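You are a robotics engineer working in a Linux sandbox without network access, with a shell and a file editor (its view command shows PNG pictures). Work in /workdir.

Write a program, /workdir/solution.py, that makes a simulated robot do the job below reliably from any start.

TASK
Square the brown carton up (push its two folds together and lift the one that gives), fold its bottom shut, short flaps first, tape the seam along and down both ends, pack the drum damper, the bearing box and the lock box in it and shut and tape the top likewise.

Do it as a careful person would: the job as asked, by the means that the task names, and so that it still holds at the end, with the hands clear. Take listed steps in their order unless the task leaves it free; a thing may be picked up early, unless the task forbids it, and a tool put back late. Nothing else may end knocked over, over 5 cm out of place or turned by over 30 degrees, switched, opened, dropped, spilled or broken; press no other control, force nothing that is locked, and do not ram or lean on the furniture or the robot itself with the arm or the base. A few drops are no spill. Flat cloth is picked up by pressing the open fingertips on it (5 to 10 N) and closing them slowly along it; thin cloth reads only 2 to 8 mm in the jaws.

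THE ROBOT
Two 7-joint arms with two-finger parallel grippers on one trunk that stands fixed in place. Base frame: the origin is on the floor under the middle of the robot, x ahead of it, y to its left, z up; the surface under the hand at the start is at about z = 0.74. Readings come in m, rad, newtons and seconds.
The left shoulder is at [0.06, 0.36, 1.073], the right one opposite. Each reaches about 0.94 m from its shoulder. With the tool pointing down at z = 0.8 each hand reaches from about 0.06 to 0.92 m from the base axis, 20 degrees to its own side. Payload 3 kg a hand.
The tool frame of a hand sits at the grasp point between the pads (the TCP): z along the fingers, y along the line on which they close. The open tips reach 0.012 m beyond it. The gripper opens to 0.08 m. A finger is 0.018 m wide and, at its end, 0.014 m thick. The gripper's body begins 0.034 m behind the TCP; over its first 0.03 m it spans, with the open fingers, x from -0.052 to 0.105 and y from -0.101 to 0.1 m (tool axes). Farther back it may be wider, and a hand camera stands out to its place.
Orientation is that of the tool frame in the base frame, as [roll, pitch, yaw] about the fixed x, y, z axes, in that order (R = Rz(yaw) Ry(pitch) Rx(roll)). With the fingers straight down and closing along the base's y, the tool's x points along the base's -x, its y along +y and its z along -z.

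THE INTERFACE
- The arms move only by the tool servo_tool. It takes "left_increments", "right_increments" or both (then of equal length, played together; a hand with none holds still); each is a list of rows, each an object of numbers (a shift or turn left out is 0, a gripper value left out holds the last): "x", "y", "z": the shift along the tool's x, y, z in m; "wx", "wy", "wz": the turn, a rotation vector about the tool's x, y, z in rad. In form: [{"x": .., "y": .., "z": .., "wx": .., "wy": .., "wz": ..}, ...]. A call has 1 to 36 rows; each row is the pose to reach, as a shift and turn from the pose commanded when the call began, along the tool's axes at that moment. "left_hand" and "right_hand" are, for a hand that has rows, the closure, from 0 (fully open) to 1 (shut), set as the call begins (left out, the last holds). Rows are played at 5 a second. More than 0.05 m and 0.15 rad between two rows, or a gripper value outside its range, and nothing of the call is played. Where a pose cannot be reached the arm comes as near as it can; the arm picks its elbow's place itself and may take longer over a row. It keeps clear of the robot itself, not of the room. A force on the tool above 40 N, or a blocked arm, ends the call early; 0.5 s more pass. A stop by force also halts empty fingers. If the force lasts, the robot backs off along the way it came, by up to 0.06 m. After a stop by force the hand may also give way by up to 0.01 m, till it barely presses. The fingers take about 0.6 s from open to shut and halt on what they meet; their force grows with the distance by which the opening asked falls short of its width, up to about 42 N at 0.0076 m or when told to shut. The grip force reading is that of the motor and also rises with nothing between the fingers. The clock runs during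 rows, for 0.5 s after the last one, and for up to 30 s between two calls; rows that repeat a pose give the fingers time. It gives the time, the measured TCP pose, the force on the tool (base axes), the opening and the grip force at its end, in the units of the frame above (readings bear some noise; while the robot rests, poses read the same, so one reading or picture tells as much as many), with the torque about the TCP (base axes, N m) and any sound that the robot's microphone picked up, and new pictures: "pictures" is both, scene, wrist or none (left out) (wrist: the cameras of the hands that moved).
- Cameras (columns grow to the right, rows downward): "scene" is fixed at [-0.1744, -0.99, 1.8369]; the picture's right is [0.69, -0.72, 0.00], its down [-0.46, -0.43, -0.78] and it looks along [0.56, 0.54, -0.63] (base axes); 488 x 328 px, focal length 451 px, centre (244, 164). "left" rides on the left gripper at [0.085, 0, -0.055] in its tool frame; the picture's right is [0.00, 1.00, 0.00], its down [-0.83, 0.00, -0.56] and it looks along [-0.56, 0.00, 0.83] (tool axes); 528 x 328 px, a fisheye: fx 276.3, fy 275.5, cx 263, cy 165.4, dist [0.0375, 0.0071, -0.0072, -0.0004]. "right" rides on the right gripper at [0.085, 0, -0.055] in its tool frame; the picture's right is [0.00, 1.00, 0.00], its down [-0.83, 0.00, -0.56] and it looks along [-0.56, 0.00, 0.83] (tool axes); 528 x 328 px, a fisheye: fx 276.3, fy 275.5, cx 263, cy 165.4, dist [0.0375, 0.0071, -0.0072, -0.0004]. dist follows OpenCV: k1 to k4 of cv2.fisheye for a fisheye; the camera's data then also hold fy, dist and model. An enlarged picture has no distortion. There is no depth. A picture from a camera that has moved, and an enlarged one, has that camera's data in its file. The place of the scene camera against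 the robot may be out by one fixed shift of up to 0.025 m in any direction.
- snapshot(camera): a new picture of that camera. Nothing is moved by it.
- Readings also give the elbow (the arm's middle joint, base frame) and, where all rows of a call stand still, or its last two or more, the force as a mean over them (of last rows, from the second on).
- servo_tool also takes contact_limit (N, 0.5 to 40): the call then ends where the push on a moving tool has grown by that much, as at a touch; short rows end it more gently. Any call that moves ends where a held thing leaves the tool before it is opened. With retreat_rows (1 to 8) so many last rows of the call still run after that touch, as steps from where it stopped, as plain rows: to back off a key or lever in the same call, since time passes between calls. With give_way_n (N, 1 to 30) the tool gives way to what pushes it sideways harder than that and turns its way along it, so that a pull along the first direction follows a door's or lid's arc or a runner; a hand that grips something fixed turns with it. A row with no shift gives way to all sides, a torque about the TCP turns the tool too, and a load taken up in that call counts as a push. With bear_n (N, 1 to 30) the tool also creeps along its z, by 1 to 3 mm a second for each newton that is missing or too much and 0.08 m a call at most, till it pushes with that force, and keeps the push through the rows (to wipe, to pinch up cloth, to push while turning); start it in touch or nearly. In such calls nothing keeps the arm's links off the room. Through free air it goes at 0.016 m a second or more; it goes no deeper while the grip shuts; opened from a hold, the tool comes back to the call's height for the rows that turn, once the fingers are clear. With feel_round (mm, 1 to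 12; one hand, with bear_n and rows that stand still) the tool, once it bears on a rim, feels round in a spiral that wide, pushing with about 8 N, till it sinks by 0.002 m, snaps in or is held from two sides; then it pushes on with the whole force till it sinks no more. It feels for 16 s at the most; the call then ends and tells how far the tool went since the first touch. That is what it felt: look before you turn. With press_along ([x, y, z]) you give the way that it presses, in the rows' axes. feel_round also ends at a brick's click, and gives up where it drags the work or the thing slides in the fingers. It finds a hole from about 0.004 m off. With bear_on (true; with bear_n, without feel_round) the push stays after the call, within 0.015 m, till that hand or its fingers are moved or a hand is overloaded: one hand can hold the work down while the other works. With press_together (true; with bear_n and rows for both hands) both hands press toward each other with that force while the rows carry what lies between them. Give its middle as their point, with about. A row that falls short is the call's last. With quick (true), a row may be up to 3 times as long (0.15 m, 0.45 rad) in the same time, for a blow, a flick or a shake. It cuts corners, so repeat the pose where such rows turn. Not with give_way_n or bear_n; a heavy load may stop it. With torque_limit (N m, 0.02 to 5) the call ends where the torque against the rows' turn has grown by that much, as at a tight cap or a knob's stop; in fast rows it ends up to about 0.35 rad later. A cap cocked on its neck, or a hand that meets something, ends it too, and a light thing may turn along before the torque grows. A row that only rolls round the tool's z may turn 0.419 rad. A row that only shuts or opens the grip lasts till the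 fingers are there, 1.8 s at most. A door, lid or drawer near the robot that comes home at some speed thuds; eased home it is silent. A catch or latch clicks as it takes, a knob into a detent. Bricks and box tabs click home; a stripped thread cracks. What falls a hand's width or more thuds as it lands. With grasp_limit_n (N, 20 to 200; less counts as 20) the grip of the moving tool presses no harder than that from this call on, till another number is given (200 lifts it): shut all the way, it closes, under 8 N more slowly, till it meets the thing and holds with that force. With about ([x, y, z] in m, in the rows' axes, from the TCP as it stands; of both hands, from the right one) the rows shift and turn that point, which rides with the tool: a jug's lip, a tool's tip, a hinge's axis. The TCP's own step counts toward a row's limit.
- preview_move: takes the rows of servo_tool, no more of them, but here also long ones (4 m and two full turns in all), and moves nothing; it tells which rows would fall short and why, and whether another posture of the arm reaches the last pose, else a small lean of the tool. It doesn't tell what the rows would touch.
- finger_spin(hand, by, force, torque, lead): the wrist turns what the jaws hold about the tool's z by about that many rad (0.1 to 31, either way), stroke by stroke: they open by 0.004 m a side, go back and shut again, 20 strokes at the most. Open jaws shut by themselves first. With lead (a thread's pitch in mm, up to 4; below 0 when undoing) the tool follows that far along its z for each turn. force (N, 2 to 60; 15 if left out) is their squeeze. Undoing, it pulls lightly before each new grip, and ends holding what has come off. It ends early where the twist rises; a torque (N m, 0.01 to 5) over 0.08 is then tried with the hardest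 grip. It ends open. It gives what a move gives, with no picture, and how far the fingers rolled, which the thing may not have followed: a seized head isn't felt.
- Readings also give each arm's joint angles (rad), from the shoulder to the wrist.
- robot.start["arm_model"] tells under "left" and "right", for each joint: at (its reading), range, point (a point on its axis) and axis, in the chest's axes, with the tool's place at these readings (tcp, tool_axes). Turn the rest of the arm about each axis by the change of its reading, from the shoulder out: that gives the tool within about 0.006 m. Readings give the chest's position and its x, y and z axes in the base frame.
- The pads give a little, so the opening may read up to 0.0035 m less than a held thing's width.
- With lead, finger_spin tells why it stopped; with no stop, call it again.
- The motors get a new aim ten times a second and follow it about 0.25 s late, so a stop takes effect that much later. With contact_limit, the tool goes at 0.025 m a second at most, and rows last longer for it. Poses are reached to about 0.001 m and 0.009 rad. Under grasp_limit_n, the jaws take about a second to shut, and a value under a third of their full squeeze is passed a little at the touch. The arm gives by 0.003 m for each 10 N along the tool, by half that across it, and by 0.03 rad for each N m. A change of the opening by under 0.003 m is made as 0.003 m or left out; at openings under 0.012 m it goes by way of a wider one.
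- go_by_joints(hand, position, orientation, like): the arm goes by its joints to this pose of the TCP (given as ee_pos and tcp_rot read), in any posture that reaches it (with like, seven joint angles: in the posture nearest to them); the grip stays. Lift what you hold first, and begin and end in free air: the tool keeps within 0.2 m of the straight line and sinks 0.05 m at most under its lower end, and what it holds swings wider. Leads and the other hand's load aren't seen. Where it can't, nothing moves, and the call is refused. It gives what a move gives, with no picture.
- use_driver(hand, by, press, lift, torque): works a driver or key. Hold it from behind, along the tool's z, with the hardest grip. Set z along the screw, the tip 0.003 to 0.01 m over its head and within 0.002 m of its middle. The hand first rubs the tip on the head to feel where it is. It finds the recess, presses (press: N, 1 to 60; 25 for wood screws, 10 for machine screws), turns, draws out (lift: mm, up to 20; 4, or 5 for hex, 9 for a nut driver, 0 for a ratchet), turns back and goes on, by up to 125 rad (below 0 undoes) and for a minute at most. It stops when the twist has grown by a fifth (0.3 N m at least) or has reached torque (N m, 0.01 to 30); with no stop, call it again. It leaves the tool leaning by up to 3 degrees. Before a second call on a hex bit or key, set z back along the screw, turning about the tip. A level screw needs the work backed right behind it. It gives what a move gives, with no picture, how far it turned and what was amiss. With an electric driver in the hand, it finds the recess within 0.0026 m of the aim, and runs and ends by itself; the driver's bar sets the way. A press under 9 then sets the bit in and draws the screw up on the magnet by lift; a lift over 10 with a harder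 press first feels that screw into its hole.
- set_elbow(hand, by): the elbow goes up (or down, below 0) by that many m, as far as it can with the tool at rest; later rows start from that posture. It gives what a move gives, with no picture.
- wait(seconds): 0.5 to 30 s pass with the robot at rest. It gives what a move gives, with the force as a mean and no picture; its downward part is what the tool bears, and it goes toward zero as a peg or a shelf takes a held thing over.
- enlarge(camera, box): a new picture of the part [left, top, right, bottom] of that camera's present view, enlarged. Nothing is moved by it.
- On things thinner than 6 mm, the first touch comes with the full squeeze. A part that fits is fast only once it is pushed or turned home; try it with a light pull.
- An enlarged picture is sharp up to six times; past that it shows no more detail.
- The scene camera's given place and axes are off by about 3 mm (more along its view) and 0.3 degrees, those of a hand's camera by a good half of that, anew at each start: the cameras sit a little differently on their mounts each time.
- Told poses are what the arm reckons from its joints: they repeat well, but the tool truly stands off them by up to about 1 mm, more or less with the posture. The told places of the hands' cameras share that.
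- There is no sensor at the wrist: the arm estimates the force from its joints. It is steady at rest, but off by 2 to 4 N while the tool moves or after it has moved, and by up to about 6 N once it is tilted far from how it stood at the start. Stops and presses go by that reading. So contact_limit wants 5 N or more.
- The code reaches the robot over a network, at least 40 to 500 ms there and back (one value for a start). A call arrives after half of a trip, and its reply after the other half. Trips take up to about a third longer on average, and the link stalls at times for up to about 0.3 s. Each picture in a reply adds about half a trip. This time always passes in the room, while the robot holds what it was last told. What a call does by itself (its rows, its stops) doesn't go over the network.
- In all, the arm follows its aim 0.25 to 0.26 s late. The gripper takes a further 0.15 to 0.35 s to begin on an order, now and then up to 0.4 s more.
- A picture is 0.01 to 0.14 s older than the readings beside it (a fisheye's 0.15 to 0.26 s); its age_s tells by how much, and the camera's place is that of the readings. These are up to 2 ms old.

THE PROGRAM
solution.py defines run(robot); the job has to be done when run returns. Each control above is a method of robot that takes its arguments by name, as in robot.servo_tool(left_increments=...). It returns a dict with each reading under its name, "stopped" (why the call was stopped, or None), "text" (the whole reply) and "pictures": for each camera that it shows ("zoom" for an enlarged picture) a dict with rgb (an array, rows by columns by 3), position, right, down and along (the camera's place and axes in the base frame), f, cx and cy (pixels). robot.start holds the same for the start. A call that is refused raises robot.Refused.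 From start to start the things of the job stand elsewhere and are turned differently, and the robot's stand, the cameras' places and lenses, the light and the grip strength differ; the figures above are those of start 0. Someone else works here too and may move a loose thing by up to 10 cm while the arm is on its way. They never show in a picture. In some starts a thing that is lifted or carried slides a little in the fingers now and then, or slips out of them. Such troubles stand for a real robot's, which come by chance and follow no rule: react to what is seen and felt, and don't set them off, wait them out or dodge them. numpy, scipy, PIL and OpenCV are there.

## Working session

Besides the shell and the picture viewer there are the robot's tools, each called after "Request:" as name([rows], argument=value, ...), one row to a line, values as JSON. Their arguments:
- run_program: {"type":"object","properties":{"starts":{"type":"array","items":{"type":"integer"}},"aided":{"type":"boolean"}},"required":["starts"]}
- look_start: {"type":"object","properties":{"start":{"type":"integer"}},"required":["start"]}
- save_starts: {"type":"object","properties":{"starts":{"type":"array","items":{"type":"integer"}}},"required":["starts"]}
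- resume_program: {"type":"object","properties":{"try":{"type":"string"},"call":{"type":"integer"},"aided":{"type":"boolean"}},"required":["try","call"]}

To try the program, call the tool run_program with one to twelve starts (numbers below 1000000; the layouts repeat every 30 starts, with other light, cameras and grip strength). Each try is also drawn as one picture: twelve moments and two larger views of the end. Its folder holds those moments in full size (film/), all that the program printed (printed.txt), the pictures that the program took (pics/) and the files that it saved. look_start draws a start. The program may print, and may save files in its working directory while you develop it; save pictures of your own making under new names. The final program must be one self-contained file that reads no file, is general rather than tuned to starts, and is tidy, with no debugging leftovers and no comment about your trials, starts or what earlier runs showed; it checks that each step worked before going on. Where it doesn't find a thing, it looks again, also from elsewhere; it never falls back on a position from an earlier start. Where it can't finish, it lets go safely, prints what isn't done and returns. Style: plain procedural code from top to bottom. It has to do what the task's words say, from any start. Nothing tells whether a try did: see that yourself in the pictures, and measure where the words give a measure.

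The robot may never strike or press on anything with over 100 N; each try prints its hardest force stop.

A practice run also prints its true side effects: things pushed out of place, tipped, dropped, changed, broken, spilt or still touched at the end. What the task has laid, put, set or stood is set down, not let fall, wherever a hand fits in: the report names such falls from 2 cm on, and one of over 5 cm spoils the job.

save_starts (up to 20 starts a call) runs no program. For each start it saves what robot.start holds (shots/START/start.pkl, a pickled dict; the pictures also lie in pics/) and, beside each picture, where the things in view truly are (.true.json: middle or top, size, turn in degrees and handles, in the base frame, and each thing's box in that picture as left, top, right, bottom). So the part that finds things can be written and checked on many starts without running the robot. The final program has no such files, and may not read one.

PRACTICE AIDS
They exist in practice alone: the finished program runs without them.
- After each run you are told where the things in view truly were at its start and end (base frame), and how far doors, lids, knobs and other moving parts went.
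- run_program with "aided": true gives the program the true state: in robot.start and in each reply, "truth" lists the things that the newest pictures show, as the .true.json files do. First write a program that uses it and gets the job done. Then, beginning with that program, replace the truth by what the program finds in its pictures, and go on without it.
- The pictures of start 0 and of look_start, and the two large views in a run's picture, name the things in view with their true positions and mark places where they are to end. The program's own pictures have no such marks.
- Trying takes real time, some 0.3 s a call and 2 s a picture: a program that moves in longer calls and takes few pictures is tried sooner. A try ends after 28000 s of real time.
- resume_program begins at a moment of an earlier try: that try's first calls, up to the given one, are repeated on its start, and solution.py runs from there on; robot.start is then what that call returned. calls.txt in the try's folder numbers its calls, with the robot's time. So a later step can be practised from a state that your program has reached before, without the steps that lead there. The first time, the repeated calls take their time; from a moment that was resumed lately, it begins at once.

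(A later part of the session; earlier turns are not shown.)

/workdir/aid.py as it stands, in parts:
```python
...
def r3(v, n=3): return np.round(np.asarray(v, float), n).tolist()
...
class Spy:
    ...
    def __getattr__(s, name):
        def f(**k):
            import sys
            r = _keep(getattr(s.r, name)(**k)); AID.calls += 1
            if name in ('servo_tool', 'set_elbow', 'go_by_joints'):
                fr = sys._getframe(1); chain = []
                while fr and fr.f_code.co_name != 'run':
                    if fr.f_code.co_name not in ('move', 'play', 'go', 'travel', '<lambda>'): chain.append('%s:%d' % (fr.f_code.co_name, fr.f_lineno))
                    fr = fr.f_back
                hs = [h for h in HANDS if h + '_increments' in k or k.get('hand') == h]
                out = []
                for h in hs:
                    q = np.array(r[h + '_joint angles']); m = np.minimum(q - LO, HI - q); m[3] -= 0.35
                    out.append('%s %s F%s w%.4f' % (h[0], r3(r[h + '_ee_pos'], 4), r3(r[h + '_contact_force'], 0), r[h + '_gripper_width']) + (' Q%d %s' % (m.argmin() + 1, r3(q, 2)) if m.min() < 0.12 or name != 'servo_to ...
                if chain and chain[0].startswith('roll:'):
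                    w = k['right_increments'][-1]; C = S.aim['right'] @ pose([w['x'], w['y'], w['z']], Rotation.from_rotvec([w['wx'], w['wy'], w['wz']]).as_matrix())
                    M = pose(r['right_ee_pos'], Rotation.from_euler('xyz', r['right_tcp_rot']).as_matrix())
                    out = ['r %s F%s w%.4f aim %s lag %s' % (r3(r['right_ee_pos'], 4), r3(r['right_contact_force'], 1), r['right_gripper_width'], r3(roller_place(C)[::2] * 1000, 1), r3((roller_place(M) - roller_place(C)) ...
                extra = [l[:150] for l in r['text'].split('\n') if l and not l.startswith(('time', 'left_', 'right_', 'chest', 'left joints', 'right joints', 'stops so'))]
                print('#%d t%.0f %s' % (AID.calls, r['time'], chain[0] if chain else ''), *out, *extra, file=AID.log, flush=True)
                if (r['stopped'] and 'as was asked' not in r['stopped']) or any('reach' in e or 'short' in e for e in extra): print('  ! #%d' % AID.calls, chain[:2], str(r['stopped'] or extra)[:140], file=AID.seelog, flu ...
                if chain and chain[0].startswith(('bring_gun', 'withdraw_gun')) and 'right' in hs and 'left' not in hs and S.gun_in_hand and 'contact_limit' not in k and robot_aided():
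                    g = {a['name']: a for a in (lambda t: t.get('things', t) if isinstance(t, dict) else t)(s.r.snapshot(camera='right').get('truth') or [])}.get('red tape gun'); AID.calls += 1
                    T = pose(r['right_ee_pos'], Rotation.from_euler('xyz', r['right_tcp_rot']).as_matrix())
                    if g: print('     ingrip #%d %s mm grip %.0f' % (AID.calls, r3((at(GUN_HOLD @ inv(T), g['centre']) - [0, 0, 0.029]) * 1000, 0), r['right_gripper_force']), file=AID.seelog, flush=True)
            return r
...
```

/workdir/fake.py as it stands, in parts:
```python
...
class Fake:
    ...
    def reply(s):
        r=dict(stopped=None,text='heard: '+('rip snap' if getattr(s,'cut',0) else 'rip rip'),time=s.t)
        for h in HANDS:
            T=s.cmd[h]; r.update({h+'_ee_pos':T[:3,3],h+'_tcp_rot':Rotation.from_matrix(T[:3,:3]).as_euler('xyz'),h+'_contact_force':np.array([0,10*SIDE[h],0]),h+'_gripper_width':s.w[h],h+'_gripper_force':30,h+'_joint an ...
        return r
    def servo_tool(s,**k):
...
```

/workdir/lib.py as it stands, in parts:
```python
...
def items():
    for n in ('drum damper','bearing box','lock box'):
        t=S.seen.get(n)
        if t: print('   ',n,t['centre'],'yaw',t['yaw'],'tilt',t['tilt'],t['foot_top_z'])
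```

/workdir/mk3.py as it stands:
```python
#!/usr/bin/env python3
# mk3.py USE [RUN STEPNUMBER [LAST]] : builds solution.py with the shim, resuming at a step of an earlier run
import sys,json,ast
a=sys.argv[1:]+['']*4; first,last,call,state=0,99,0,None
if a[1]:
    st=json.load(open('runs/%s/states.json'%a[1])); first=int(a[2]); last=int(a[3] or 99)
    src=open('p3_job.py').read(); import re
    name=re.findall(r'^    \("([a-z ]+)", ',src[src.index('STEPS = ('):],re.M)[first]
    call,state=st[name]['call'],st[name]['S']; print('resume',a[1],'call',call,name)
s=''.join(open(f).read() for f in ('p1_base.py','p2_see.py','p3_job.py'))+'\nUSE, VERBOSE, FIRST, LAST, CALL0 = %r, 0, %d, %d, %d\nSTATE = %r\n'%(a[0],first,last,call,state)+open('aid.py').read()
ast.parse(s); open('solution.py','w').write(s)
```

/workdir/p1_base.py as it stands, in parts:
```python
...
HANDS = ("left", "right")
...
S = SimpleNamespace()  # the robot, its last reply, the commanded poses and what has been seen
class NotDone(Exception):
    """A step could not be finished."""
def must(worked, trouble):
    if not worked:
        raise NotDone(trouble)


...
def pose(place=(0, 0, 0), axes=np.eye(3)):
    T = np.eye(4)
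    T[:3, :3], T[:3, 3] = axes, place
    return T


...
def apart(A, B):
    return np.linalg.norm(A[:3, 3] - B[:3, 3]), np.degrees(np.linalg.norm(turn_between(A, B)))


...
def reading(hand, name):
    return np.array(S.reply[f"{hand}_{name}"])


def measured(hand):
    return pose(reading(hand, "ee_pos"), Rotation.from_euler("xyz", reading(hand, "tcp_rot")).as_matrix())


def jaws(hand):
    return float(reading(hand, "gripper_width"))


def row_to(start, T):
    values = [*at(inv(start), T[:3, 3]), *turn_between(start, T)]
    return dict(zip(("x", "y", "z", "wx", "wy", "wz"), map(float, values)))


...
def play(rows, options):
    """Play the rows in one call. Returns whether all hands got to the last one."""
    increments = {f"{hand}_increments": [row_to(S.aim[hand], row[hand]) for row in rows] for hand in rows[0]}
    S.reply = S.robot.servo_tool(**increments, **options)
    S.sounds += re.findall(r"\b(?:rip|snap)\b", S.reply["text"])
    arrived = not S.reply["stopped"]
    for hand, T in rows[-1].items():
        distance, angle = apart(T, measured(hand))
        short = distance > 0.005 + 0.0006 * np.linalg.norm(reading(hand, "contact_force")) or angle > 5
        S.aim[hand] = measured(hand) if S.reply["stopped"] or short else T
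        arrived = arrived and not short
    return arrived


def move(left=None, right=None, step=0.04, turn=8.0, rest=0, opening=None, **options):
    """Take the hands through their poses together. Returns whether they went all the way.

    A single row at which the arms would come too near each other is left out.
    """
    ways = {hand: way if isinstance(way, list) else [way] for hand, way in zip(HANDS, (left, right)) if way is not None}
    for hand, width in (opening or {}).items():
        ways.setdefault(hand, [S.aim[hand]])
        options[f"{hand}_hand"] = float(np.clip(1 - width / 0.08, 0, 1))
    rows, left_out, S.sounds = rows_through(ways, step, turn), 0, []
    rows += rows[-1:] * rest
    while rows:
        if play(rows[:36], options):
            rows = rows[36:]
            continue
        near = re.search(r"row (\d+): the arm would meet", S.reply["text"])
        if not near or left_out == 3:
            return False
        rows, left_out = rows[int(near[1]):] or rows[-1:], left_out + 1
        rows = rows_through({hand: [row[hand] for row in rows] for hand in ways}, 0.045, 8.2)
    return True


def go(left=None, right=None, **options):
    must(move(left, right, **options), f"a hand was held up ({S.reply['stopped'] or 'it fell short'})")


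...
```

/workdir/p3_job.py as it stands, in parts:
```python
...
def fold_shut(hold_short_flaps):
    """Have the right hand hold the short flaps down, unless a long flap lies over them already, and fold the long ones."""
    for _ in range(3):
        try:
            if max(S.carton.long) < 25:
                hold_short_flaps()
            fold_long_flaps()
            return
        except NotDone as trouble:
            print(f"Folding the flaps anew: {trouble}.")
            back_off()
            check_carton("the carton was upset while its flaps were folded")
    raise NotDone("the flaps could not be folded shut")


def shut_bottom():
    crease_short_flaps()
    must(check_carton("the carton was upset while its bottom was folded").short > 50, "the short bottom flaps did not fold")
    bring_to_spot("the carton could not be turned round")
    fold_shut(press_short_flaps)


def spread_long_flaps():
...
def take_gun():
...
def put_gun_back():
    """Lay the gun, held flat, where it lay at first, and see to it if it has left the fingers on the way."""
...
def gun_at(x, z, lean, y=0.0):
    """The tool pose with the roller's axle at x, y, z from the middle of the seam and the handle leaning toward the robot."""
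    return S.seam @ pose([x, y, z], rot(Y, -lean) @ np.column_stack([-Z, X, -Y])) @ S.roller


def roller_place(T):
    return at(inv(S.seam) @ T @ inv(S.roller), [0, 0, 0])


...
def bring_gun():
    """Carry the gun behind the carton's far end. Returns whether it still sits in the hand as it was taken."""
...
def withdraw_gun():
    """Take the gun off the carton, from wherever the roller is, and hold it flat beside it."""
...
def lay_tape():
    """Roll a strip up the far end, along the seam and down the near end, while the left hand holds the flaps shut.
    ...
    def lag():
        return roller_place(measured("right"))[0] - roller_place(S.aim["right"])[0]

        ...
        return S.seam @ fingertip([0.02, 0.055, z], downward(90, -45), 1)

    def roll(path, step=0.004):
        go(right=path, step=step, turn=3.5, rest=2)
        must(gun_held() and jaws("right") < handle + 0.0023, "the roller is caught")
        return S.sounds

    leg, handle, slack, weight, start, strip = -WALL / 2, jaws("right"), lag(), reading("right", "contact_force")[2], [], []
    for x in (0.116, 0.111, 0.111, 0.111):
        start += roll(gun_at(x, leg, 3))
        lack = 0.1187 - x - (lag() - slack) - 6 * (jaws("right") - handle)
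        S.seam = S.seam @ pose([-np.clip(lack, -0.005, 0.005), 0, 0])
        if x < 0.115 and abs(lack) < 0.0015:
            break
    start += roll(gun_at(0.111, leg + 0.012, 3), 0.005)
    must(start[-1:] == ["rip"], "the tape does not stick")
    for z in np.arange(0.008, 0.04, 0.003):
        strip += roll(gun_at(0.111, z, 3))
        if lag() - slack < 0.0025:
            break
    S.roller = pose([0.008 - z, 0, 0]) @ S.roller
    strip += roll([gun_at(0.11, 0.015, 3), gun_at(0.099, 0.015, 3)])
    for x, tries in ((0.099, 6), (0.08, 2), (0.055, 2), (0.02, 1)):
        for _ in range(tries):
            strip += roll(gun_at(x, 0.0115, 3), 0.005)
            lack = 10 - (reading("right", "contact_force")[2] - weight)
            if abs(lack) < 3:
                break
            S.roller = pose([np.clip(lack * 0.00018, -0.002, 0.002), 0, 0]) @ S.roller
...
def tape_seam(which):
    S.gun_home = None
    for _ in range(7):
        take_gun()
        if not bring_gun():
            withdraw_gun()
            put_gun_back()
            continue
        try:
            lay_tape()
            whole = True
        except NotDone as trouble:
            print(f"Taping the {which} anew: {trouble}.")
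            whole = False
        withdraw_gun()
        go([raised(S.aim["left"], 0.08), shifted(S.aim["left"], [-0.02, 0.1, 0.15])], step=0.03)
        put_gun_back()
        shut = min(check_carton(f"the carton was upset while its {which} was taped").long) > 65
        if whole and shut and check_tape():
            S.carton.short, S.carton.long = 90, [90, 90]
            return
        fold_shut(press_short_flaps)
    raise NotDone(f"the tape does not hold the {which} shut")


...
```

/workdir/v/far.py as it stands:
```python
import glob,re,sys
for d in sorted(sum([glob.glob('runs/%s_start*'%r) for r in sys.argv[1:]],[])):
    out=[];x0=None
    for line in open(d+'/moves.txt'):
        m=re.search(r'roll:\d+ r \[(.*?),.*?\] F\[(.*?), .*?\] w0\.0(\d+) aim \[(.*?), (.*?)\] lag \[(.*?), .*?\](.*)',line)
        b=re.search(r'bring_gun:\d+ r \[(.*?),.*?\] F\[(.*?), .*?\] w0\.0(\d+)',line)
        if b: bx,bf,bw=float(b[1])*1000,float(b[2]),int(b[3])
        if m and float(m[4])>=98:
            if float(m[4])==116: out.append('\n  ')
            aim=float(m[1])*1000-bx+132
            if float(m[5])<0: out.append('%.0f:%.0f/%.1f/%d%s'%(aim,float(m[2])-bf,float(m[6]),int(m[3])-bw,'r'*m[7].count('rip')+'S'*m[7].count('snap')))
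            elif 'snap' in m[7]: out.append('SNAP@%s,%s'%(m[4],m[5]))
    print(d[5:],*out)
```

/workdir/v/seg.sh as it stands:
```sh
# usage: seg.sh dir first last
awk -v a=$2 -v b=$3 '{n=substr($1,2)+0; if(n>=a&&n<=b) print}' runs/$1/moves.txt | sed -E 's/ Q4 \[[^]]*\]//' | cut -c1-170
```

```bash
cd /workdir; python3 - <<'E'
s=open('p3_job.py').read()
old=s[s.index("    for x in (0.116, 0.111, 0.111, 0.111):"):s.index("    S.roller = pose([0.008 - z, 0, 0]) @ S.roller")]
new='''    for x in (0.116, 0.113, 0.113, 0.113):
        start += roll(gun_at(x, leg, 3))
        lack = 0.1187 - x - (lag() - slack) - 6 * (jaws("right") - handle)
        S.seam = S.seam @ pose([-np.clip(lack, -0.005, 0.005), 0, 0])
        if x < 0.115 and abs(lack) < 0.0015:
            break
    for x in (0.11, 0.105, 0.1):
        start += roll([gun_at(x + 0.003, leg, 3), gun_at(x, leg + 0.011, 3)], 0.005)
        if start[-1:] == ["rip"]:
            break
    must(start[-1:] == ["rip"], "the tape does not stick")
    strip += roll(gun_at(x - 0.003, -0.01, 3))
    for z in np.arange(0.008, 0.04, 0.003):
        strip += roll(gun_at(0.112, z, 3))
        if lag() - slack < 0.0025:
            break
'''
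s=s.replace(old,new)
old=s[s.index("    S.gun_home = None\n"):s.index("        except NotDone as trouble:\n            print(f\"Taping")]
new='''    S.gun_home, holding = None, S.aim["left"]
    for _ in range(7):
        take_gun()
        if not bring_gun():
            withdraw_gun()
            put_gun_back()
            continue
        try:
            go(holding, step=0.003, rest=1)
            lay_tape()
            whole = True
'''
s=s.replace(old,new)
s=s.replace('''        fold_shut(press_short_flaps)
    raise NotDone(f"the tape does not hold''','''        fold_shut(press_short_flaps)
        holding = S.aim["left"]
    raise NotDone(f"the tape does not hold''')
open('p3_job.py','w').write(s)
b=open('p1_base.py').read()
old=b[b.index('    """Play the rows in one call.'):b.index("def move(")]
new='''    """Play the rows in one call. Returns whether all hands got to the last one. A stop also ends the push of a resting hand."""
    increments = {f"{hand}_increments": [row_to(S.aim[hand], row[hand]) for row in rows] for hand in rows[0]}
    S.reply = S.robot.servo_tool(**increments, **options)
    S.sounds += re.findall(r"\\b(?:rip|snap)\\b", S.reply["text"])
    if S.reply["stopped"]:
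        S.aim = {hand: measured(hand) for hand in HANDS}
        return False
    arrived = True
    for hand, T in rows[-1].items():
        distance, angle = apart(T, measured(hand))
        short = distance > 0.005 + 0.0006 * np.linalg.norm(reading(hand, "contact_force")) or angle > 5
        S.aim[hand] = measured(hand) if short else T
        arrived = arrived and not short
    return arrived


'''
b=b.replace(old,new)
open('p1_base.py','w').write(b)
a=open('aid.py').read()
a=a.replace("""r3(r['right_contact_force'], 1), r['right_gripper_width'], r3(roller_place(C)""","""r3(r['right_contact_force'], 1), r['right_gripper_width'], r3(roller_place(C)""")
a=a.replace("""                extra = [l[:150]""","""                    out.append('L%.0f' % r['left_contact_force'][2])
                extra = [l[:150]""",1) if "out.append('L%.0f'" not in a else a
open('aid.py','w').write(a)
E
sed -i 's/if float(m\[5\])<0: out/if float(m[5])<0: out/' v/far.py
python3 mk3.py all 063_start61 5 5
```

```text
resume 063_start61 call 121 taping the bottom
```

Request:
resume_program(try="063_start61", call=121, aided=true)

```text
start 61: the program ran to its end; ended at 258 s after 0 calls; force stops 0; side effects: wj carton back bottom is still touched; wj carton front bottom is still touched; picture: runs/064_start61/film.png
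truly, at the start (base frame, m): drum damper middle [0.715, 0.014, 0.753], turned -8.0 degrees; brown carton inside top [0.702, -0.159, 0.818], turned -121.0 degrees; bearing box middle [0.693, 0.201, 0.752], turned -69.0 degrees; lock box middle [0.84, 0.207, 0.759], turned -35.0 degrees; brown carton right bottom flap middle [0.575, -0.293, 0.744], turned to -0.0 degrees (shut 90.0, open 0.0); brown carton back bottom flap middle [0.587, -0.265, 0.751], turned to 0.0 degrees (shut 90.0, open 0.0); brown carton right wall middle [0.648, -0.337, 0.744], turned to 2.0 degrees (shut 90.0, open 0.0); brown carton back wall middle [0.663, -0.311, 0.751], turned to 178.0 degrees (shut 90.0, open 0.0); brown carton right top flap middle [0.721, -0.38, 0.744], turned to -0.0 degrees (shut 90.0, open 0.0); brown carton back top flap middle [0.74, -0.356, 0.751], turned to 0.0 degrees (shut 90.0, open 0.0); brown carton front bottom flap middle [0.664, -0.137, 0.742], turned to 0.0 degrees (shut 90.0, open 0.0); brown carton left bottom flap middle [0.683, -0.113, 0.748], turned to 0.0 degrees (shut 90.0, open 0.0); brown carton left wall middle [0.756, -0.156, 0.748], turned to 2.0 degrees (shut 90.0, open 0.0); red tape gun middle [0.752, -0.517, 0.769], turned -8.0 degrees; brown carton front top flap middle [0.816, -0.228, 0.742], turned to 0.0 degrees (shut 90.0, open 0.0); brown carton left top flap middle [0.828, -0.2, 0.748], turned to 0.0 degrees (shut 90.0, open 0.0)
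truly, at the end (base frame, m): drum damper middle [0.69, 0.311, 0.753], turned 1.0 degrees; brown carton inside top [0.656, -0.087, 0.911], turned 179.0 degrees; bearing box middle [0.689, 0.22, 0.752], turned 90.0 degrees; lock box middle [0.724, 0.4, 0.759], turned 0.0 degrees; brown carton right bottom flap middle [0.586, -0.087, 0.913], turned to 89.7 degrees (shut 90.0, open 0.0); brown carton right wall middle [0.547, -0.086, 0.866], turned to 88.6 degrees (shut 90.0, open 0.0); brown carton front bottom flap middle [0.656, -0.048, 0.917], turned to 90.0 degrees (shut 90.0, open 0.0); brown carton back bottom flap middle [0.652, -0.125, 0.917], turned to 89.9 degrees (shut 90.0, open 0.0); brown carton back wall middle [0.652, -0.164, 0.866], turned to 91.4 degrees (shut 90.0, open 0.0); brown carton left bottom flap middle [0.723, -0.087, 0.913], turned to 89.7 degrees (shut 90.0, open 0.0); brown carton right top flap middle [0.548, -0.086, 0.781], turned to -0.0 degrees (shut 90.0, open 0.0); brown carton front top flap middle [0.657, -0.012, 0.778], turned to 2.3 degrees (shut 90.0, open 0.0); brown carton left wall middle [0.761, -0.088, 0.866], turned to 88.6 degrees (shut 90.0, open 0.0); brown carton back top flap middle [0.652, -0.163, 0.778], turned to 0.9 degrees (shut 90.0, open 0.0); brown carton left top flap middle [0.761, -0.088, 0.782], turned to 0.0 degrees (shut 90.0, open 0.0); red tape gun middle [0.752, -0.517, 0.769], turned -8.0 degrees
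truly, parts that move: brown carton right bottom flap turns from 90 (shut) to 0 (open) degrees: -0 at the start, -0 to 118.9 on the way, 89.7 at the end; brown carton back bottom flap turns from 90 (shut) to 0 (open) degrees: 0 at the start, -0.1 to 89.9 on the way, 89.9 at the end; brown carton right wall turns from 90 (shut) to 0 (open) degrees: 2 at the start, 2 to 135 on the way, 88.6 at the end; brown carton back wall turns from 90 (shut) to 0 (open) degrees: 178 at the start, 45 to 178 on the way, 91.4 at the end; brown carton right top flap turns from 90 (shut) to 0 (open) degrees: -0 at the start, -0 to -0 on the way, -0 at the end; brown carton back top flap turns from 90 (shut) to 0 (open) degrees: 0 at the start, 0 to 5.9 on the way, 0.9 at the end; brown carton front bottom flap turns from 90 (shut) to 0 (open) degrees: 0 at the start, 0 to 90 on the way, 90 at the end; brown carton left bottom flap turns from 90 (shut) to 0 (open) degrees: 0 at the start, 0 to 118.8 on the way, 89.7 at the end
The carton is packed and taped at the bottom and the top.
```

```bash
cd /workdir; cat mk3.py; tail -32 aid.py | cut -c1-220
```

```text
#!/usr/bin/env python3
# mk3.py USE [RUN STEPNUMBER [LAST]] : builds solution.py with the shim, resuming at a step of an earlier run
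import sys,json,ast
a=sys.argv[1:]+['']*4; first,last,call,state=0,99,0,None
if a[1]:
    st=json.load(open('runs/%s/states.json'%a[1])); first=int(a[2]); last=int(a[3] or 99)
    src=open('p3_job.py').read(); import re
    name=re.findall(r'^    \("([a-z ]+)", ',src[src.index('STEPS = ('):],re.M)[first]
    call,state=st[name]['call'],st[name]['S']; print('resume',a[1],'call',call,name)
s=''.join(open(f).read() for f in ('p1_base.py','p2_see.py','p3_job.py'))+'\nUSE, VERBOSE, FIRST, LAST, CALL0 = %r, 0, %d, %d, %d\nSTATE = %r\n'%(a[0],first,last,call,state)+open('aid.py').read()
ast.parse(s); open('solution.py','w').write(s)
    return True
both('see_tape', t_tape, lambda t, v: '%s %s' % (v, AID.note))
_run = run
AID.states = {}
def dump(v):
    if isinstance(v, SimpleNamespace): return {'__ns': dump(vars(v))}
    if isinstance(v, dict): return {k: dump(x) for k, x in v.items()}
    if isinstance(v, np.ndarray): return {'__a': v.tolist()}
    if isinstance(v, tuple): return {'__t': [dump(x) for x in v]}
    if isinstance(v, list): return [dump(x) for x in v]
    return v.item() if isinstance(v, np.generic) else v
def undump(v):
        if '__ns' in v: return SimpleNamespace(**undump(v['__ns']))
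        if '__a' in v: return np.array(v['__a'])
        if '__t' in v: return tuple(map(undump, v['__t']))
        return {k: undump(x) for k, x in v.items()}
    return [undump(x) for x in v] if isinstance(v, list) else v
def resume(): vars(S).update(undump(STATE))
def _named(name, step):
    def f():
        AID.states[name] = dict(call=AID.calls, S=dump({k: v for k, v in vars(S).items() if k in ('spot', 'edge', 'left_edge', 'carton', 'gun', 'gun_home', 'parts', 'flat', 'table', 'white')})); json.dump(AID.states, ope
        AID.step = name; print('== %s #%d t%.0f' % (name, AID.calls, S.reply.get('time', 0)), file=AID.seelog, flush=True); print('==', name, file=AID.log); step()
    return f
def run(robot):
    global STEPS
    AID.log = open('moves.txt', 'w'); AID.seelog = open('seen.txt', 'w'); AID.calls = CALL0; _keep(robot.start); robot = Spy(robot)
    if 'left_ee_pos' not in robot.start: robot.start = robot.wait(seconds=0.5)
    steps = STEPS[FIRST:LAST]
    if FIRST: steps = (('resume', resume),) + steps
    STEPS = tuple((n, _named(n, f)) for n, f in steps)
    _run(robot); AID.log.close()
```

```bash
cd /workdir; python3 mk3.py all 063_start61 5 6
```

```text
resume 063_start61 call 121 taping the bottom
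```

Request:
resume_program(try="063_start61", call=121, aided=true)

```text
start 61: the program ran to its end; ended at 1423 s after 572 calls; force stops 0; side effects: none; picture: runs/065_start61/film.png
truly, at the start (base frame, m): drum damper middle [0.715, 0.014, 0.753], turned -8.0 degrees; brown carton inside top [0.702, -0.159, 0.818], turned -121.0 degrees; bearing box middle [0.693, 0.201, 0.752], turned -69.0 degrees; lock box middle [0.84, 0.207, 0.759], turned -35.0 degrees; brown carton right bottom flap middle [0.575, -0.293, 0.744], turned to -0.0 degrees (shut 90.0, open 0.0); brown carton back bottom flap middle [0.587, -0.265, 0.751], turned to 0.0 degrees (shut 90.0, open 0.0); brown carton right wall middle [0.648, -0.337, 0.744], turned to 2.0 degrees (shut 90.0, open 0.0); brown carton back wall middle [0.663, -0.311, 0.751], turned to 178.0 degrees (shut 90.0, open 0.0); brown carton right top flap middle [0.721, -0.38, 0.744], turned to -0.0 degrees (shut 90.0, open 0.0); brown carton back top flap middle [0.74, -0.356, 0.751], turned to 0.0 degrees (shut 90.0, open 0.0); brown carton front bottom flap middle [0.664, -0.137, 0.742], turned to 0.0 degrees (shut 90.0, open 0.0); brown carton left bottom flap middle [0.683, -0.113, 0.748], turned to 0.0 degrees (shut 90.0, open 0.0); brown carton left wall middle [0.756, -0.156, 0.748], turned to 2.0 degrees (shut 90.0, open 0.0); red tape gun middle [0.752, -0.517, 0.769], turned -8.0 degrees; brown carton front top flap middle [0.816, -0.228, 0.742], turned to 0.0 degrees (shut 90.0, open 0.0); brown carton left top flap middle [0.828, -0.2, 0.748], turned to 0.0 degrees (shut 90.0, open 0.0)
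truly, at the end (base frame, m): brown carton middle [0.658, -0.009, 0.866], turned -180.0 degrees; drum damper middle [0.69, 0.311, 0.753], turned 1.0 degrees; brown carton inside top [0.658, -0.085, 0.911], turned -180.0 degrees; bearing box middle [0.689, 0.22, 0.752], turned 90.0 degrees; lock box middle [0.724, 0.4, 0.759], turned 0.0 degrees; brown carton right bottom flap middle [0.588, -0.087, 0.913], turned to 89.7 degrees (shut 90.0, open 0.0); brown carton back bottom flap middle [0.655, -0.124, 0.917], turned to 89.7 degrees (shut 90.0, open 0.0); brown carton front bottom flap middle [0.658, -0.047, 0.917], turned to 90.0 degrees (shut 90.0, open 0.0); brown carton right wall middle [0.55, -0.086, 0.866], turned to 88.5 degrees (shut 90.0, open 0.0); brown carton left bottom flap middle [0.725, -0.084, 0.913], turned to 89.7 degrees (shut 90.0, open 0.0); brown carton back wall middle [0.655, -0.162, 0.866], turned to 91.5 degrees (shut 90.0, open 0.0); brown carton right top flap middle [0.55, -0.086, 0.782], turned to -0.0 degrees (shut 90.0, open 0.0); brown carton left wall middle [0.763, -0.085, 0.866], turned to 88.5 degrees (shut 90.0, open 0.0); brown carton back top flap middle [0.655, -0.162, 0.778], turned to 1.0 degrees (shut 90.0, open 0.0); brown carton front top flap middle [0.658, -0.009, 0.778], turned to 0.6 degrees (shut 90.0, open 0.0); brown carton left top flap middle [0.763, -0.085, 0.782], turned to 0.0 degrees (shut 90.0, open 0.0)
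truly, parts that move: brown carton right bottom flap turns from 90 (shut) to 0 (open) degrees: -0 at the start, -0 to 90 on the way, 89.7 at the end; brown carton back bottom flap turns from 90 (shut) to 0 (open) degrees: 0 at the start, 0 to 90 on the way, 89.7 at the end; brown carton right wall turns from 90 (shut) to 0 (open) degrees: 2 at the start, 2 to 88.6 on the way, 88.5 at the end; brown carton back wall turns from 90 (shut) to 0 (open) degrees: 178 at the start, 91.4 to 178 on the way, 91.5 at the end; brown carton right top flap turns from 90 (shut) to 0 (open) degrees: -0 at the start, -0 to -0 on the way, -0 at the end; brown carton back top flap turns from 90 (shut) to 0 (open) degrees: 0 at the start, 0 to 2 on the way, 1 at the end; brown carton front bottom flap turns from 90 (shut) to 0 (open) degrees: 0 at the start, 0 to 90.3 on the way, 90 at the end; brown carton left bottom flap turns from 90 (shut) to 0 (open) degrees: 0 at the start, 0 to 90 on the way, 89.7 at the end
Taping the bottom anew: the roller is caught.
Taping the bottom anew: the roller is caught.
Taping the bottom anew: the roller is caught.
Stopped: the tape does not hold the bottom shut. Not done: taping the bottom.
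```

```bash
cd /workdir; d=$(ls -d runs/* | tail -1); echo $d; grep "tape #" $d/seen.txt; grep "roll:" $d/moves.txt | sed -E 's/ Q4 \[[^]]*\]//; s/roll:[0-9]+ r//' | cut -c1-150 | head -70
```

```text
runs/065_start61
   tape #340 False #........................... ###############............. 
   tape #434 False #........................... ###############............. 
   tape #587 False #........................... ###############............. 
   tape #676 False #........................... ###############............. 
#138 t288  [0.7954, -0.0796, 1.0501] F[3.3, -2.4, -3.8] w0.0221 aim [116.0, -50.5] lag [1.6, -2.0] L11
#139 t290  [0.7936, -0.0796, 1.0508] F[5.3, -2.4, -3.8] w0.0221 aim [113.0, -50.5] lag [3.1, -1.4] L11
#140 t291  [0.7905, -0.079, 1.0617] F[4.0, -3.1, -3.6] w0.0223 aim [110.0, -39.5] lag [4.0, -1.5] L11
#141 t294  [0.7852, -0.0796, 1.0616] F[4.7, -3.2, -3.4] w0.0228 aim [105.0, -39.5] lag [4.0, -1.6] L12
#142 t296  [0.78, -0.0792, 1.0615] F[4.4, -2.9, -3.9] w0.0232 aim [100.0, -39.5] lag [3.9, -1.7] L12 heard: rip
#143 t299  [0.7767, -0.0796, 1.0912] F[5.2, -2.4, -2.8] w0.0236 aim [97.0, -10.0] lag [3.8, -1.6] L11 heard: rip, rip
#144 t301  [0.7912, -0.0788, 1.1086] F[3.3, -2.3, -2.0] w0.0223 aim [112.0, 8.0] lag [0.1, -1.8] L11
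#145 t303  [0.7773, -0.0783, 1.1185] F[0.8, -2.7, 3.8] w0.0221 aim [99.0, 15.0] lag [-3.0, 1.4] L11 heard: rip
#146 t304  [0.7773, -0.0783, 1.1183] F[1.0, -2.1, 8.9] w0.0221 aim [99.0, 11.5] lag [-2.8, 4.7] L10
#147 t306  [0.759, -0.0781, 1.1181] F[2.2, -2.1, 10.4] w0.0221 aim [80.0, 11.5] lag [-1.7, 4.4] L10 heard: rip
#148 t307  [0.759, -0.0781, 1.1181] F[2.3, -2.2, 10.4] w0.0221 aim [80.0, 11.5] lag [-1.7, 3.7] L10
#149 t310  [0.7335, -0.0782, 1.1184] F[3.8, -1.6, 8.1] w0.0221 aim [55.0, 11.5] lag [-1.9, 3.3] L10 heard: rip
#150 t312  [0.6986, -0.0775, 1.118] F[1.1, -2.4, 8.3] w0.0221 aim [20.0, 11.5] lag [-2.1, 3.0] L10 heard: rip
#154 t326  [0.5974, -0.0759, 1.1171] F[3.1, -3.2, 8.6] w0.0221 aim [-34.5, 10.8] lag [1.5, 2.9] L15 heard: rip, rip, rip
#155 t331  [0.477, -0.0745, 1.0996] F[1.9, -2.6, 5.7] w0.0221 aim [-100.0, 10.0] lag [0.7, 2.5] L16 heard: rip, rip, rip, rip
#156 t339  [0.3875, -0.0728, 1.0264] F[0.5, -2.9, -2.9] w0.0221 aim [-125.0, -12.0] lag [-2.7, -2.1] L16
#157 t341  [0.3912, -0.0733, 1.0263] F[0.6, -3.9, -3.1] w0.0221 aim [-121.0, -12.0] lag [-3.0, -2.2] L16
#158 t342  [0.3928, -0.0733, 1.0265] F[-1.7, -3.4, -3.2] w0.0221 aim [-119.0, -12.0] lag [-3.4, -2.1] L15
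#159 t343  [0.3941, -0.0733, 1.0268] F[-2.8, -2.7, -3.0] w0.0221 aim [-117.0, -12.0] lag [-4.4, -2.1] L15
#160 t344  [0.3969, -0.0731, 1.0263] F[-2.5, -2.5, -1.8] w0.0225 aim [-115.0, -12.0] lag [-3.6, -2.6] L15
#161 t346  [0.3981, -0.0729, 1.0267] F[-3.0, -2.6, -2.3] w0.0226 aim [-113.0, -12.0] lag [-4.3, -2.1] L15
#162 t347  [0.4008, -0.0731, 1.0264] F[-1.9, -3.0, -4.0] w0.0231 aim [-111.0, -12.0] lag [-3.9, -2.7] L15
#163 t349  [0.4023, -0.0734, 1.004] F[-2.2, -3.1, -2.1] w0.0234 aim [-118.0, -34.5] lag [-4.1, -2.3] L15
#164 t351  [0.4036, -0.0735, 0.988] F[-0.7, -3.2, -1.8] w0.0236 aim [-117.0, -50.5] lag [-3.8, -2.3] L15
#165 t355  [0.4467, -0.0736, 1.0267] F[-2.2, -3.6, -0.9] w0.0236 aim [-118.5, -50.5] lag [-2.6, -0.4] L14
#166 t356  [0.4577, -0.0736, 1.0336] F[-6.6, -2.2, 1.9] w0.0237 aim [-117.5, -50.5] lag [-5.3, -0.7] L14
#167 t358  [0.4639, -0.0734, 1.0374] F[-8.9, -1.0, 4.9] w0.0241 aim [-116.0, -50.5] lag [-6.9, 0.1] L14
#168 t359  [0.466, -0.073, 1.0371] F[-9.4, -2.2, 5.7] w0.0246 aim [-114.0, -50.5] lag [-7.0, -0.3] L14
#216 t456  [0.7969, -0.0879, 1.0497] F[4.6, -2.2, -3.4] w0.0221 aim [116.0, -50.5] lag [1.1, -2.3] L12
#217 t457  [0.7945, -0.0881, 1.0506] F[5.2, -1.8, -3.4] w0.0221 aim [113.0, -50.5] lag [2.4, -1.6] L12
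#218 t458  [0.7934, -0.0887, 1.0503] F[4.9, -1.9, -3.0] w0.0221 aim [113.0, -50.5] lag [3.0, -1.9] L12
#219 t460  [0.7894, -0.0881, 1.0616] F[4.5, -1.6, -3.4] w0.0225 aim [110.0, -39.5] lag [2.9, -1.6] L12
#220 t462  [0.7843, -0.0882, 1.0611] F[4.8, -3.5, -2.8] w0.0229 aim [105.0, -39.5] lag [3.0, -2.1] L12
#221 t465  [0.7792, -0.0884, 1.061] F[5.4, -2.2, -4.8] w0.0236 aim [100.0, -39.5] lag [3.1, -2.2] L12 heard: rip
#222 t467  [0.7762, -0.0879, 1.0898] F[4.0, -2.5, -3.8] w0.0238 aim [97.0, -10.0] lag [3.1, -2.9] L12 heard: rip, rip
#223 t470  [0.7903, -0.0873, 1.1084] F[1.4, -1.7, -2.1] w0.0225 aim [112.0, 8.0] lag [-0.5, -2.0] L12
#224 t472  [0.7783, -0.0878, 1.1178] F[5.8, -2.5, -1.1] w0.0226 aim [99.0, 15.0] lag [3.3, 0.1] L12 heard: rip
#225 t473  [0.7787, -0.0875, 1.1148] F[5.8, -2.5, -0.1] w0.0228 aim [99.0, 11.5] lag [3.6, 0.6] L12
#226 t474  [0.7789, -0.0874, 1.1147] F[5.6, -2.6, 1.7] w0.0229 aim [99.0, 11.5] lag [3.7, 1.8] L12
#227 t475  [0.7786, -0.0875, 1.1145] F[5.3, -3.9, 3.4] w0.0229 aim [99.0, 11.5] lag [3.4, 2.7] L12
#228 t477  [0.7788, -0.0875, 1.1144] F[5.1, -4.0, 4.9] w0.0229 aim [99.0, 11.5] lag [3.5, 3.3] L12
#229 t478  [0.7594, -0.0869, 1.1134] F[5.4, -2.6, 3.7] w0.0249 aim [80.0, 11.5] lag [4.1, 2.2] L12
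#278 t576  [0.7978, -0.0897, 1.0538] F[3.8, -2.6, -2.8] w0.0221 aim [116.0, -50.5] lag [1.2, 1.9] L10
#279 t577  [0.7938, -0.0898, 1.0536] F[4.4, -1.9, -3.3] w0.0221 aim [113.0, -50.5] lag [3.8, 1.5] L10
#280 t579  [0.792, -0.0898, 1.053] F[5.1, -2.9, -3.1] w0.0223 aim [113.0, -50.5] lag [3.9, 0.9] L10
#281 t580  [0.7882, -0.0903, 1.0641] F[4.6, -2.6, -3.1] w0.0226 aim [110.0, -39.5] lag [4.2, 0.9] L10
#282 t583  [0.7836, -0.0905, 1.0646] F[4.0, -2.7, -3.6] w0.0231 aim [105.0, -39.5] lag [4.8, 1.4] L10 heard: rip
#283 t585  [0.7803, -0.0898, 1.0935] F[3.8, -2.6, -3.7] w0.0234 aim [102.0, -10.0] lag [4.5, 0.8] L10 heard: rip, rip
#284 t588  [0.7895, -0.0901, 1.1119] F[2.6, -1.2, -1.2] w0.0222 aim [112.0, 8.0] lag [0.7, 1.6] L10
#285 t590  [0.7764, -0.0897, 1.1188] F[1.3, -1.4, -1.0] w0.0221 aim [99.0, 15.0] lag [-0.7, 1.7] L10
#286 t591  [0.776, -0.0898, 1.1186] F[1.1, -1.8, 4.9] w0.0221 aim [99.0, 11.5] lag [-0.5, 4.9] L9 heard: rip
#287 t593  [0.7572, -0.0888, 1.1186] F[2.0, -3.1, 5.5] w0.0221 aim [80.0, 11.5] lag [0.8, 4.7] L9 heard: rip
#288 t595  [0.7318, -0.0882, 1.1187] F[2.0, -3.2, 5.5] w0.0221 aim [55.0, 11.5] lag [0.5, 4.8] L10 heard: rip
#289 t598  [0.697, -0.0872, 1.1186] F[2.3, -1.7, 5.6] w0.0221 aim [20.0, 11.5] lag [0.4, 4.8] L9 heard: rip
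#296 t615  [0.5955, -0.085, 1.1178] F[1.7, -2.6, 5.8] w0.0221 aim [-34.5, 10.8] lag [1.6, 4.9] L9 heard: rip, rip, rip
#297 t621  [0.4761, -0.0823, 1.0995] F[-0.2, -2.6, 4.4] w0.0221 aim [-100.0, 10.0] lag [3.0, 4.0] L9 heard: rip, rip, rip
#298 t628  [0.3865, -0.0804, 1.0279] F[0.0, -2.8, -3.4] w0.0221 aim [-125.0, -12.0] lag [-1.4, 0.7] L10
#299 t630  [0.391, -0.0809, 1.0273] F[0.3, -3.2, -3.9] w0.0221 aim [-121.0, -12.0] lag [-0.9, 0.1] L10
#300 t631  [0.3929, -0.0805, 1.0277] F[-1.1, -3.4, -3.9] w0.0221 aim [-119.0, -12.0] lag [-1.7, -0.2] L10
#301 t632  [0.3941, -0.0805, 1.0277] F[-2.5, -3.7, -2.9] w0.0221 aim [-117.0, -12.0] lag [-3.0, -0.8] L9
#302 t634  [0.3965, -0.0811, 1.0276] F[-3.1, -3.1, -3.0] w0.0222 aim [-115.0, -12.0] lag [-2.8, -1.1] L9
#303 t635  [0.3979, -0.0809, 1.0271] F[-2.8, -2.9, -3.1] w0.0225 aim [-113.0, -12.0] lag [-3.4, -1.6] L9
#304 t636  [0.3999, -0.081, 1.0268] F[-3.7, -3.1, -3.0] w0.0228 aim [-111.0, -12.0] lag [-3.4, -1.9] L9
#305 t638  [0.4023, -0.0808, 1.0276] F[-2.6, -2.5, -2.5] w0.0232 aim [-109.0, -12.0] lag [-3.0, -1.1] L9
#306 t640  [0.4045, -0.0806, 1.0046] F[-2.2, -1.5, -2.7] w0.0236 aim [-118.0, -34.5] lag [-3.0, -1.8] L9
#307 t642  [0.4051, -0.0807, 0.9884] F[-2.6, -2.1, -1.6] w0.0236 aim [-117.0, -50.5] lag [-3.1, -1.8] L9
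#308 t645  [0.4482, -0.0817, 1.0275] F[-4.8, -2.7, -2.5] w0.0237 aim [-118.5, -50.5] lag [-0.8, 1.6] L9 heard: snap
#369 t762  [0.7978, -0.0874, 1.0522] F[3.2, -2.5, -3.7] w0.0221 aim [116.0, -50.5] lag [1.8, 0.2] L10
#370 t763  [0.7949, -0.0874, 1.052] F[5.2, -2.8, -3.0] w0.0221 aim [113.0, -50.5] lag [4.2, -0.2] L10
#371 t765  [0.7902, -0.0876, 1.0628] F[4.1, -3.1, -5.2] w0.0223 aim [110.0, -39.5] lag [4.1, -0.4] L10
```

```bash
cd /workdir; cut -c1-200 fake.py | head -70; for d in runs/0{59,60,62,63}_start*; do echo -n "${d##*start}:$(grep -m1 -o 'grip [0-9]*$' $d/seen.txt | cut -c6-) "; done
```

```text
import sys,json,copy,numpy as np
from kin import fk,ik,M
import kin
src=''.join(open(f).read() for f in ('p1_base.py','p2_see.py','p3_job.py'))
g={}; exec(compile(src,'job','exec'),g); globals().update(g)
LO,HI=np.array(M['left']['range']).T
def follow(h,q,B,null=None):
    A=fk(h,q); d,a=apart(A,B); n=max(1,int(np.ceil(max(d/0.02,a/4))))
    for j in range(n):
        T=blend(A,B,(j+1)/n)
        for k in range(3):
            C,P,W=fk(h,q,True)
            e=np.r_[T[:3,3]-C[:3,3],0.3*Rotation.from_matrix(T[:3,:3]@C[:3,:3].T).as_rotvec()]
            J=np.vstack([np.cross(W,C[:3,3]-P).T,0.3*W.T])
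            free=np.ones(7)
            for r in range(2):
                Jp=(J*free).T@np.linalg.inv((J*free)@J.T+1e-5*np.eye(6)); dq=Jp@e
                hit=(q+dq<LO)|(q+dq>HI)
                if not hit.any(): break
                free[hit]=0
            if null is not None: dq+=(np.eye(7)-Jp@J)@null(q)
            q=np.clip(q+dq*min(1,0.3/max(abs(dq).max(),1e-9)),LO,HI)
    return q
import os; TRACE=os.environ.get('TRACE')
class Fake:
    class Refused(Exception): pass
    def __init__(s):
        s.q={h:np.array(M[h]['at']) for h in HANDS}; s.cmd={h:fk(h,s.q[h]) for h in HANDS}; s.w={h:0.08 for h in HANDS}; s.t=0; s.start=s.reply(); s.worst={}
    def reply(s):
        r=dict(stopped=None,text='heard: '+('rip snap' if getattr(s,'cut',0) else 'rip rip'),time=s.t)
        for h in HANDS:
            T=s.cmd[h]; r.update({h+'_ee_pos':T[:3,3],h+'_tcp_rot':Rotation.from_matrix(T[:3,:3]).as_euler('xyz'),h+'_contact_force':np.array([0,10*SIDE[h],0]),h+'_gripper_width':s.w[h],h+'_gripper_fo
        return r
    def servo_tool(s,**k):
        fr=sys._getframe(1)
        while fr.f_code.co_name in ('move','play','go','travel','roll','set_jaws','lift_to'): fr=fr.f_back
        s.cut=fr.f_code.co_name=='lay_tape' and 'lean' in fr.f_locals
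        where='%s:%d'%(fr.f_code.co_name,fr.f_lineno-OFF); n=0
        for h in HANDS:
            if h+'_hand' in k:
                s.w[h]=0.08*(1-k[h+'_hand'])
                if s.w[h]==0: s.w[h]={'grip_gun':0.022,'carry_by_flap':0.003}.get(fr.f_code.co_name,PARTS.get(fr.f_locals.get('name'),(0,0))[1])
            A=s.cmd[h]; rows=k.get(h+'_increments',[]); n=max(n,len(rows)); bad=None
            for r in rows:
                B=A@pose([r['x'],r['y'],r['z']],Rotation.from_rotvec([r['wx'],r['wy'],r['wz']]).as_matrix())
                d,a=apart(s.cmd[h],B); assert d<=0.05 and a<=8.59,(where,d,a)
                q0=s.q[h]; q=s.q[h]=follow(h,q0,B); s.cmd[h]=B
                m=np.minimum(q-LO-0.45*(np.arange(7)==3),HI-q); T,P,W=fk(h,q,True); e=apart(T,B)[0]; jump=abs(q-q0).max()
                low=hand_points(B,s.w[h])[:,2].min()-TABLE; arm=min(P[3][2]-0.07,P[4][2]-0.06)-TABLE
                sc=min(m.min()-0.12,(0.002-e)*100,0.4-jump,(arm-0.06)*5)
                if sc<0 and (bad is None or sc<bad[0]): bad=(sc,'%s %s q%d margin %.2f err %.3f jump %.2f arm %.2f'%(where,h,m.argmin()+1,m.min(),e,jump,arm),np.round(q,2).tolist(),np.round(B[:3,3],3)
            if rows and TRACE and where.startswith(TRACE): print('      T',where,h,np.round(s.q[h],2).tolist())
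            if bad: print('   ',*bad[1:])
        s.t+=n*0.2+0.7; return s.reply()
    def go_by_joints(s,hand,position,orientation,like):
        q0=s.q[hand]; s.q[hand]=follow(hand,np.array(like),pose(position,Rotation.from_euler('xyz',orientation).as_matrix()))
        if TRACE: print('      J',hand,np.round(q0,2),np.round(like,2),np.round(s.q[hand],2))
        s.t+=2; return s.reply()
    def set_elbow(s,hand,by):
        for i in range(40): s.q[hand]=follow(hand,s.q[hand],s.cmd[hand],lambda q:np.array([0,0,-0.1*np.clip(q[2],-.5,.5),0,0,0,0]))
        s.t+=2; return s.reply()
OFF=len((open('p1_base.py').read()+open('p2_see.py').read()).split('\n'))-1
def trial(flat,parts,gun,edge=0.545,left=0.485,last=99):
    r=Fake(); g['look']=lambda hands=HANDS:[None]
    def table(p): S.edge=edge; S.left_edge=left
    g['see_table']=table; g['see_slide']=lambda p:0.0
    st={'n':0}
    def see_flat(p):
        st['n']+=1
        return on_table(*flat[:2],flat[2]+90)@pose([0,-0.075,0]) if st['n']<3 else on_table(S.spot[0],S.spot[1]-0.075)
60:25 62:34 63: 65:38 68:30 69:35 70:38 72: 63:27 68:30 69:36 72:40 73: 74:44 75:41 76:22 60:25 61:21 73:32 74:44 76:22 77:22 78:22 79:28 61:21 64:21 66:32 67:44 71:20 77:22 90:26 91:25 
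```

```bash
cd /workdir; sed -n 70,100p fake.py | cut -c1-220; grep -h "aim \[-11[0-9].*-34.5\|aim \[-125" runs/063_start*/moves.txt | grep -o "r \[[^]]*\]\|Q4.*\]" | head -12; grep -h "withdraw_gun:127" runs/063_start{66,91}/moves.txt | cut -c1-160 | head
```

```text
        return on_table(*flat[:2],flat[2]+90)@pose([0,-0.075,0]) if st['n']<3 else on_table(S.spot[0],S.spot[1]-0.075)
    g['see_flat']=see_flat; g['see_gun']=lambda p:on_table(*gun)
    g['see_part']=lambda p,name,near=None: near or SimpleNamespace(name=name,size=PARTS[name],pose=on_table(*parts[list(PARTS).index(name)]))
    g['see_carton']=lambda p,c:c; g['see_inside']=lambda p,n:True; g['see_tape']=lambda p:True
    def named(n,f):
        def h():
            if last!=99 and n.startswith('packing'): S.carton=SimpleNamespace(pose=pose([0.66,-0.08,0.7925]),shear=0,short=0,long=[-70,-70],lower=90)
            f()
            if n.startswith('clearing'): print('   staged',[(np.round(p.pose[:2,3],2).tolist(),round(bearing_of(p.pose[:3,0]))) for p in S.parts.values()])
        return h
    steps=STEPS; g['STEPS']=[(n,named(n,f)) for i,(n,f) in enumerate(STEPS) if last==99 or i in last]
    if last!=99: S.carton=SimpleNamespace(pose=pose([0.66,-0.08,0.7925]),shear=0,short=0,long=[-70,-70],lower=90)
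    g['run'](r); print('   time',round(r.t))
L={0:((.75,-.13,-108),[(.66,.07,12),(.70,.17,-73),(.86,.17,8)],(.84,-.57,10)),
1:((.74,-.18,-121),[(.71,.01,-8),(.69,.2,-69),(.84,.21,-35)],(.75,-.52,-8)),
3:((.67,-.14,-85),[(.8,.06,2),(.72,.18,-51),(.91,.15,-16)],(.84,-.54,24),0.587),
6:((.69,-.17,-63),[(.76,.06,-41),(.61,.15,-84),(.79,.18,-11)],(.76,-.5,6)),
10:((.72,-.1,-112),[(.74,.06,-6),(.6,.1,-89),(.69,.23,-33)],(.73,-.56,17)),
12:((.73,-.17,-83),[(.67,.03,7),(.63,.16,-90),(.9,.09,-24)],(.78,-.6,-5)),
18:((.71,-.17,-97),[(.75,.07,-37),(.6,.06,-100),(.75,.21,-23)],(.78,-.6,-5)),
19:((.65,-.23,-64),[(.67,-.07,6),(.66,.09,-50),(.87,-.05,-1)],(.78,-.62,-5),0.545,0.38)}
if __name__=='__main__':
    for a in sys.argv[1:]:
        print('start',a); trial(*L[int(a.rstrip('p'))],last=(0,1,2,8,9,10) if a.endswith('p') else 99)
r [0.391, -0.0933, 1.0259]
r [0.4, -0.0934, 1.0024]
r [0.3917, -0.0643, 0.951]
r [0.402, -0.0648, 0.9277]
r [0.3884, -0.0691, 1.0259]
r [0.399, -0.0686, 1.0029]
r [0.3944, -0.0573, 0.9516]
r [0.4005, -0.0576, 0.9281]
r [0.3917, -0.0782, 1.0258]
r [0.398, -0.0781, 1.0025]
r [0.3915, -0.0608, 0.9515]
r [0.3991, -0.0616, 0.928]
#153 t359 withdraw_gun:1276 r [0.4237, -0.0686, 1.0324] F[1.0, 4.0, -3.0] w0.0223 Q4 [0.09, -0.3, 0.34, 2.75, 1.99, 1.04, -0.09]
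#155 t362 withdraw_gun:1277 r [0.4238, -0.2287, 1.0328] F[1.0, 3.0, -3.0] w0.0223 Q4 [-0.15, -0.37, 0.02, 2.84, 1.5, 1.31, -0.07]
#157 t370 withdraw_gun:1279 r [0.6392, -0.3643, 0.8058] F[0.0, 1.0, -3.0] w0.0218
#334 t783 withdraw_gun:1276 r [0.4249, -0.0583, 0.9579] F[1.0, 3.0, -3.0] w0.0223 Q4 [0.26, -0.05, 0.2, 2.72, 2.15, 1.03, -0.36]
#336 t787 withdraw_gun:1277 r [0.4184, -0.2182, 0.9573] F[0.0, 3.0, -3.0] w0.0221 Q4 [-0.0, -0.15, -0.07, 2.85, 1.64, 1.24, -0.31]
#338 t795 withdraw_gun:1279 r [0.6276, -0.3632, 0.8057] F[2.0, 0.0, -5.0] w0.0218
#164 t370 withdraw_gun:1276 r [0.4256, -0.0748, 1.0306] F[1.0, 2.0, -9.0] w0.0229 Q4 [-0.04, -0.32, 0.45, 2.76, 2.0, 1.07, -0.08]
#166 t373 withdraw_gun:1277 r [0.4215, -0.235, 1.0313] F[0.0, 4.0, -11.0] w0.0229 Q4 [-0.3, -0.39, 0.15, 2.85, 1.52, 1.35, -0.07]
#168 t381 withdraw_gun:1279 r [0.6338, -0.3754, 0.8042] F[0.0, -0.0, -5.0] w0.0220
#340 t768 withdraw_gun:1276 r [0.421, -0.0761, 0.9577] F[0.0, 2.0, -10.0] w0.0225 Q4 [0.04, -0.08, 0.36, 2.75, 2.06, 1.08, -0.33]
```

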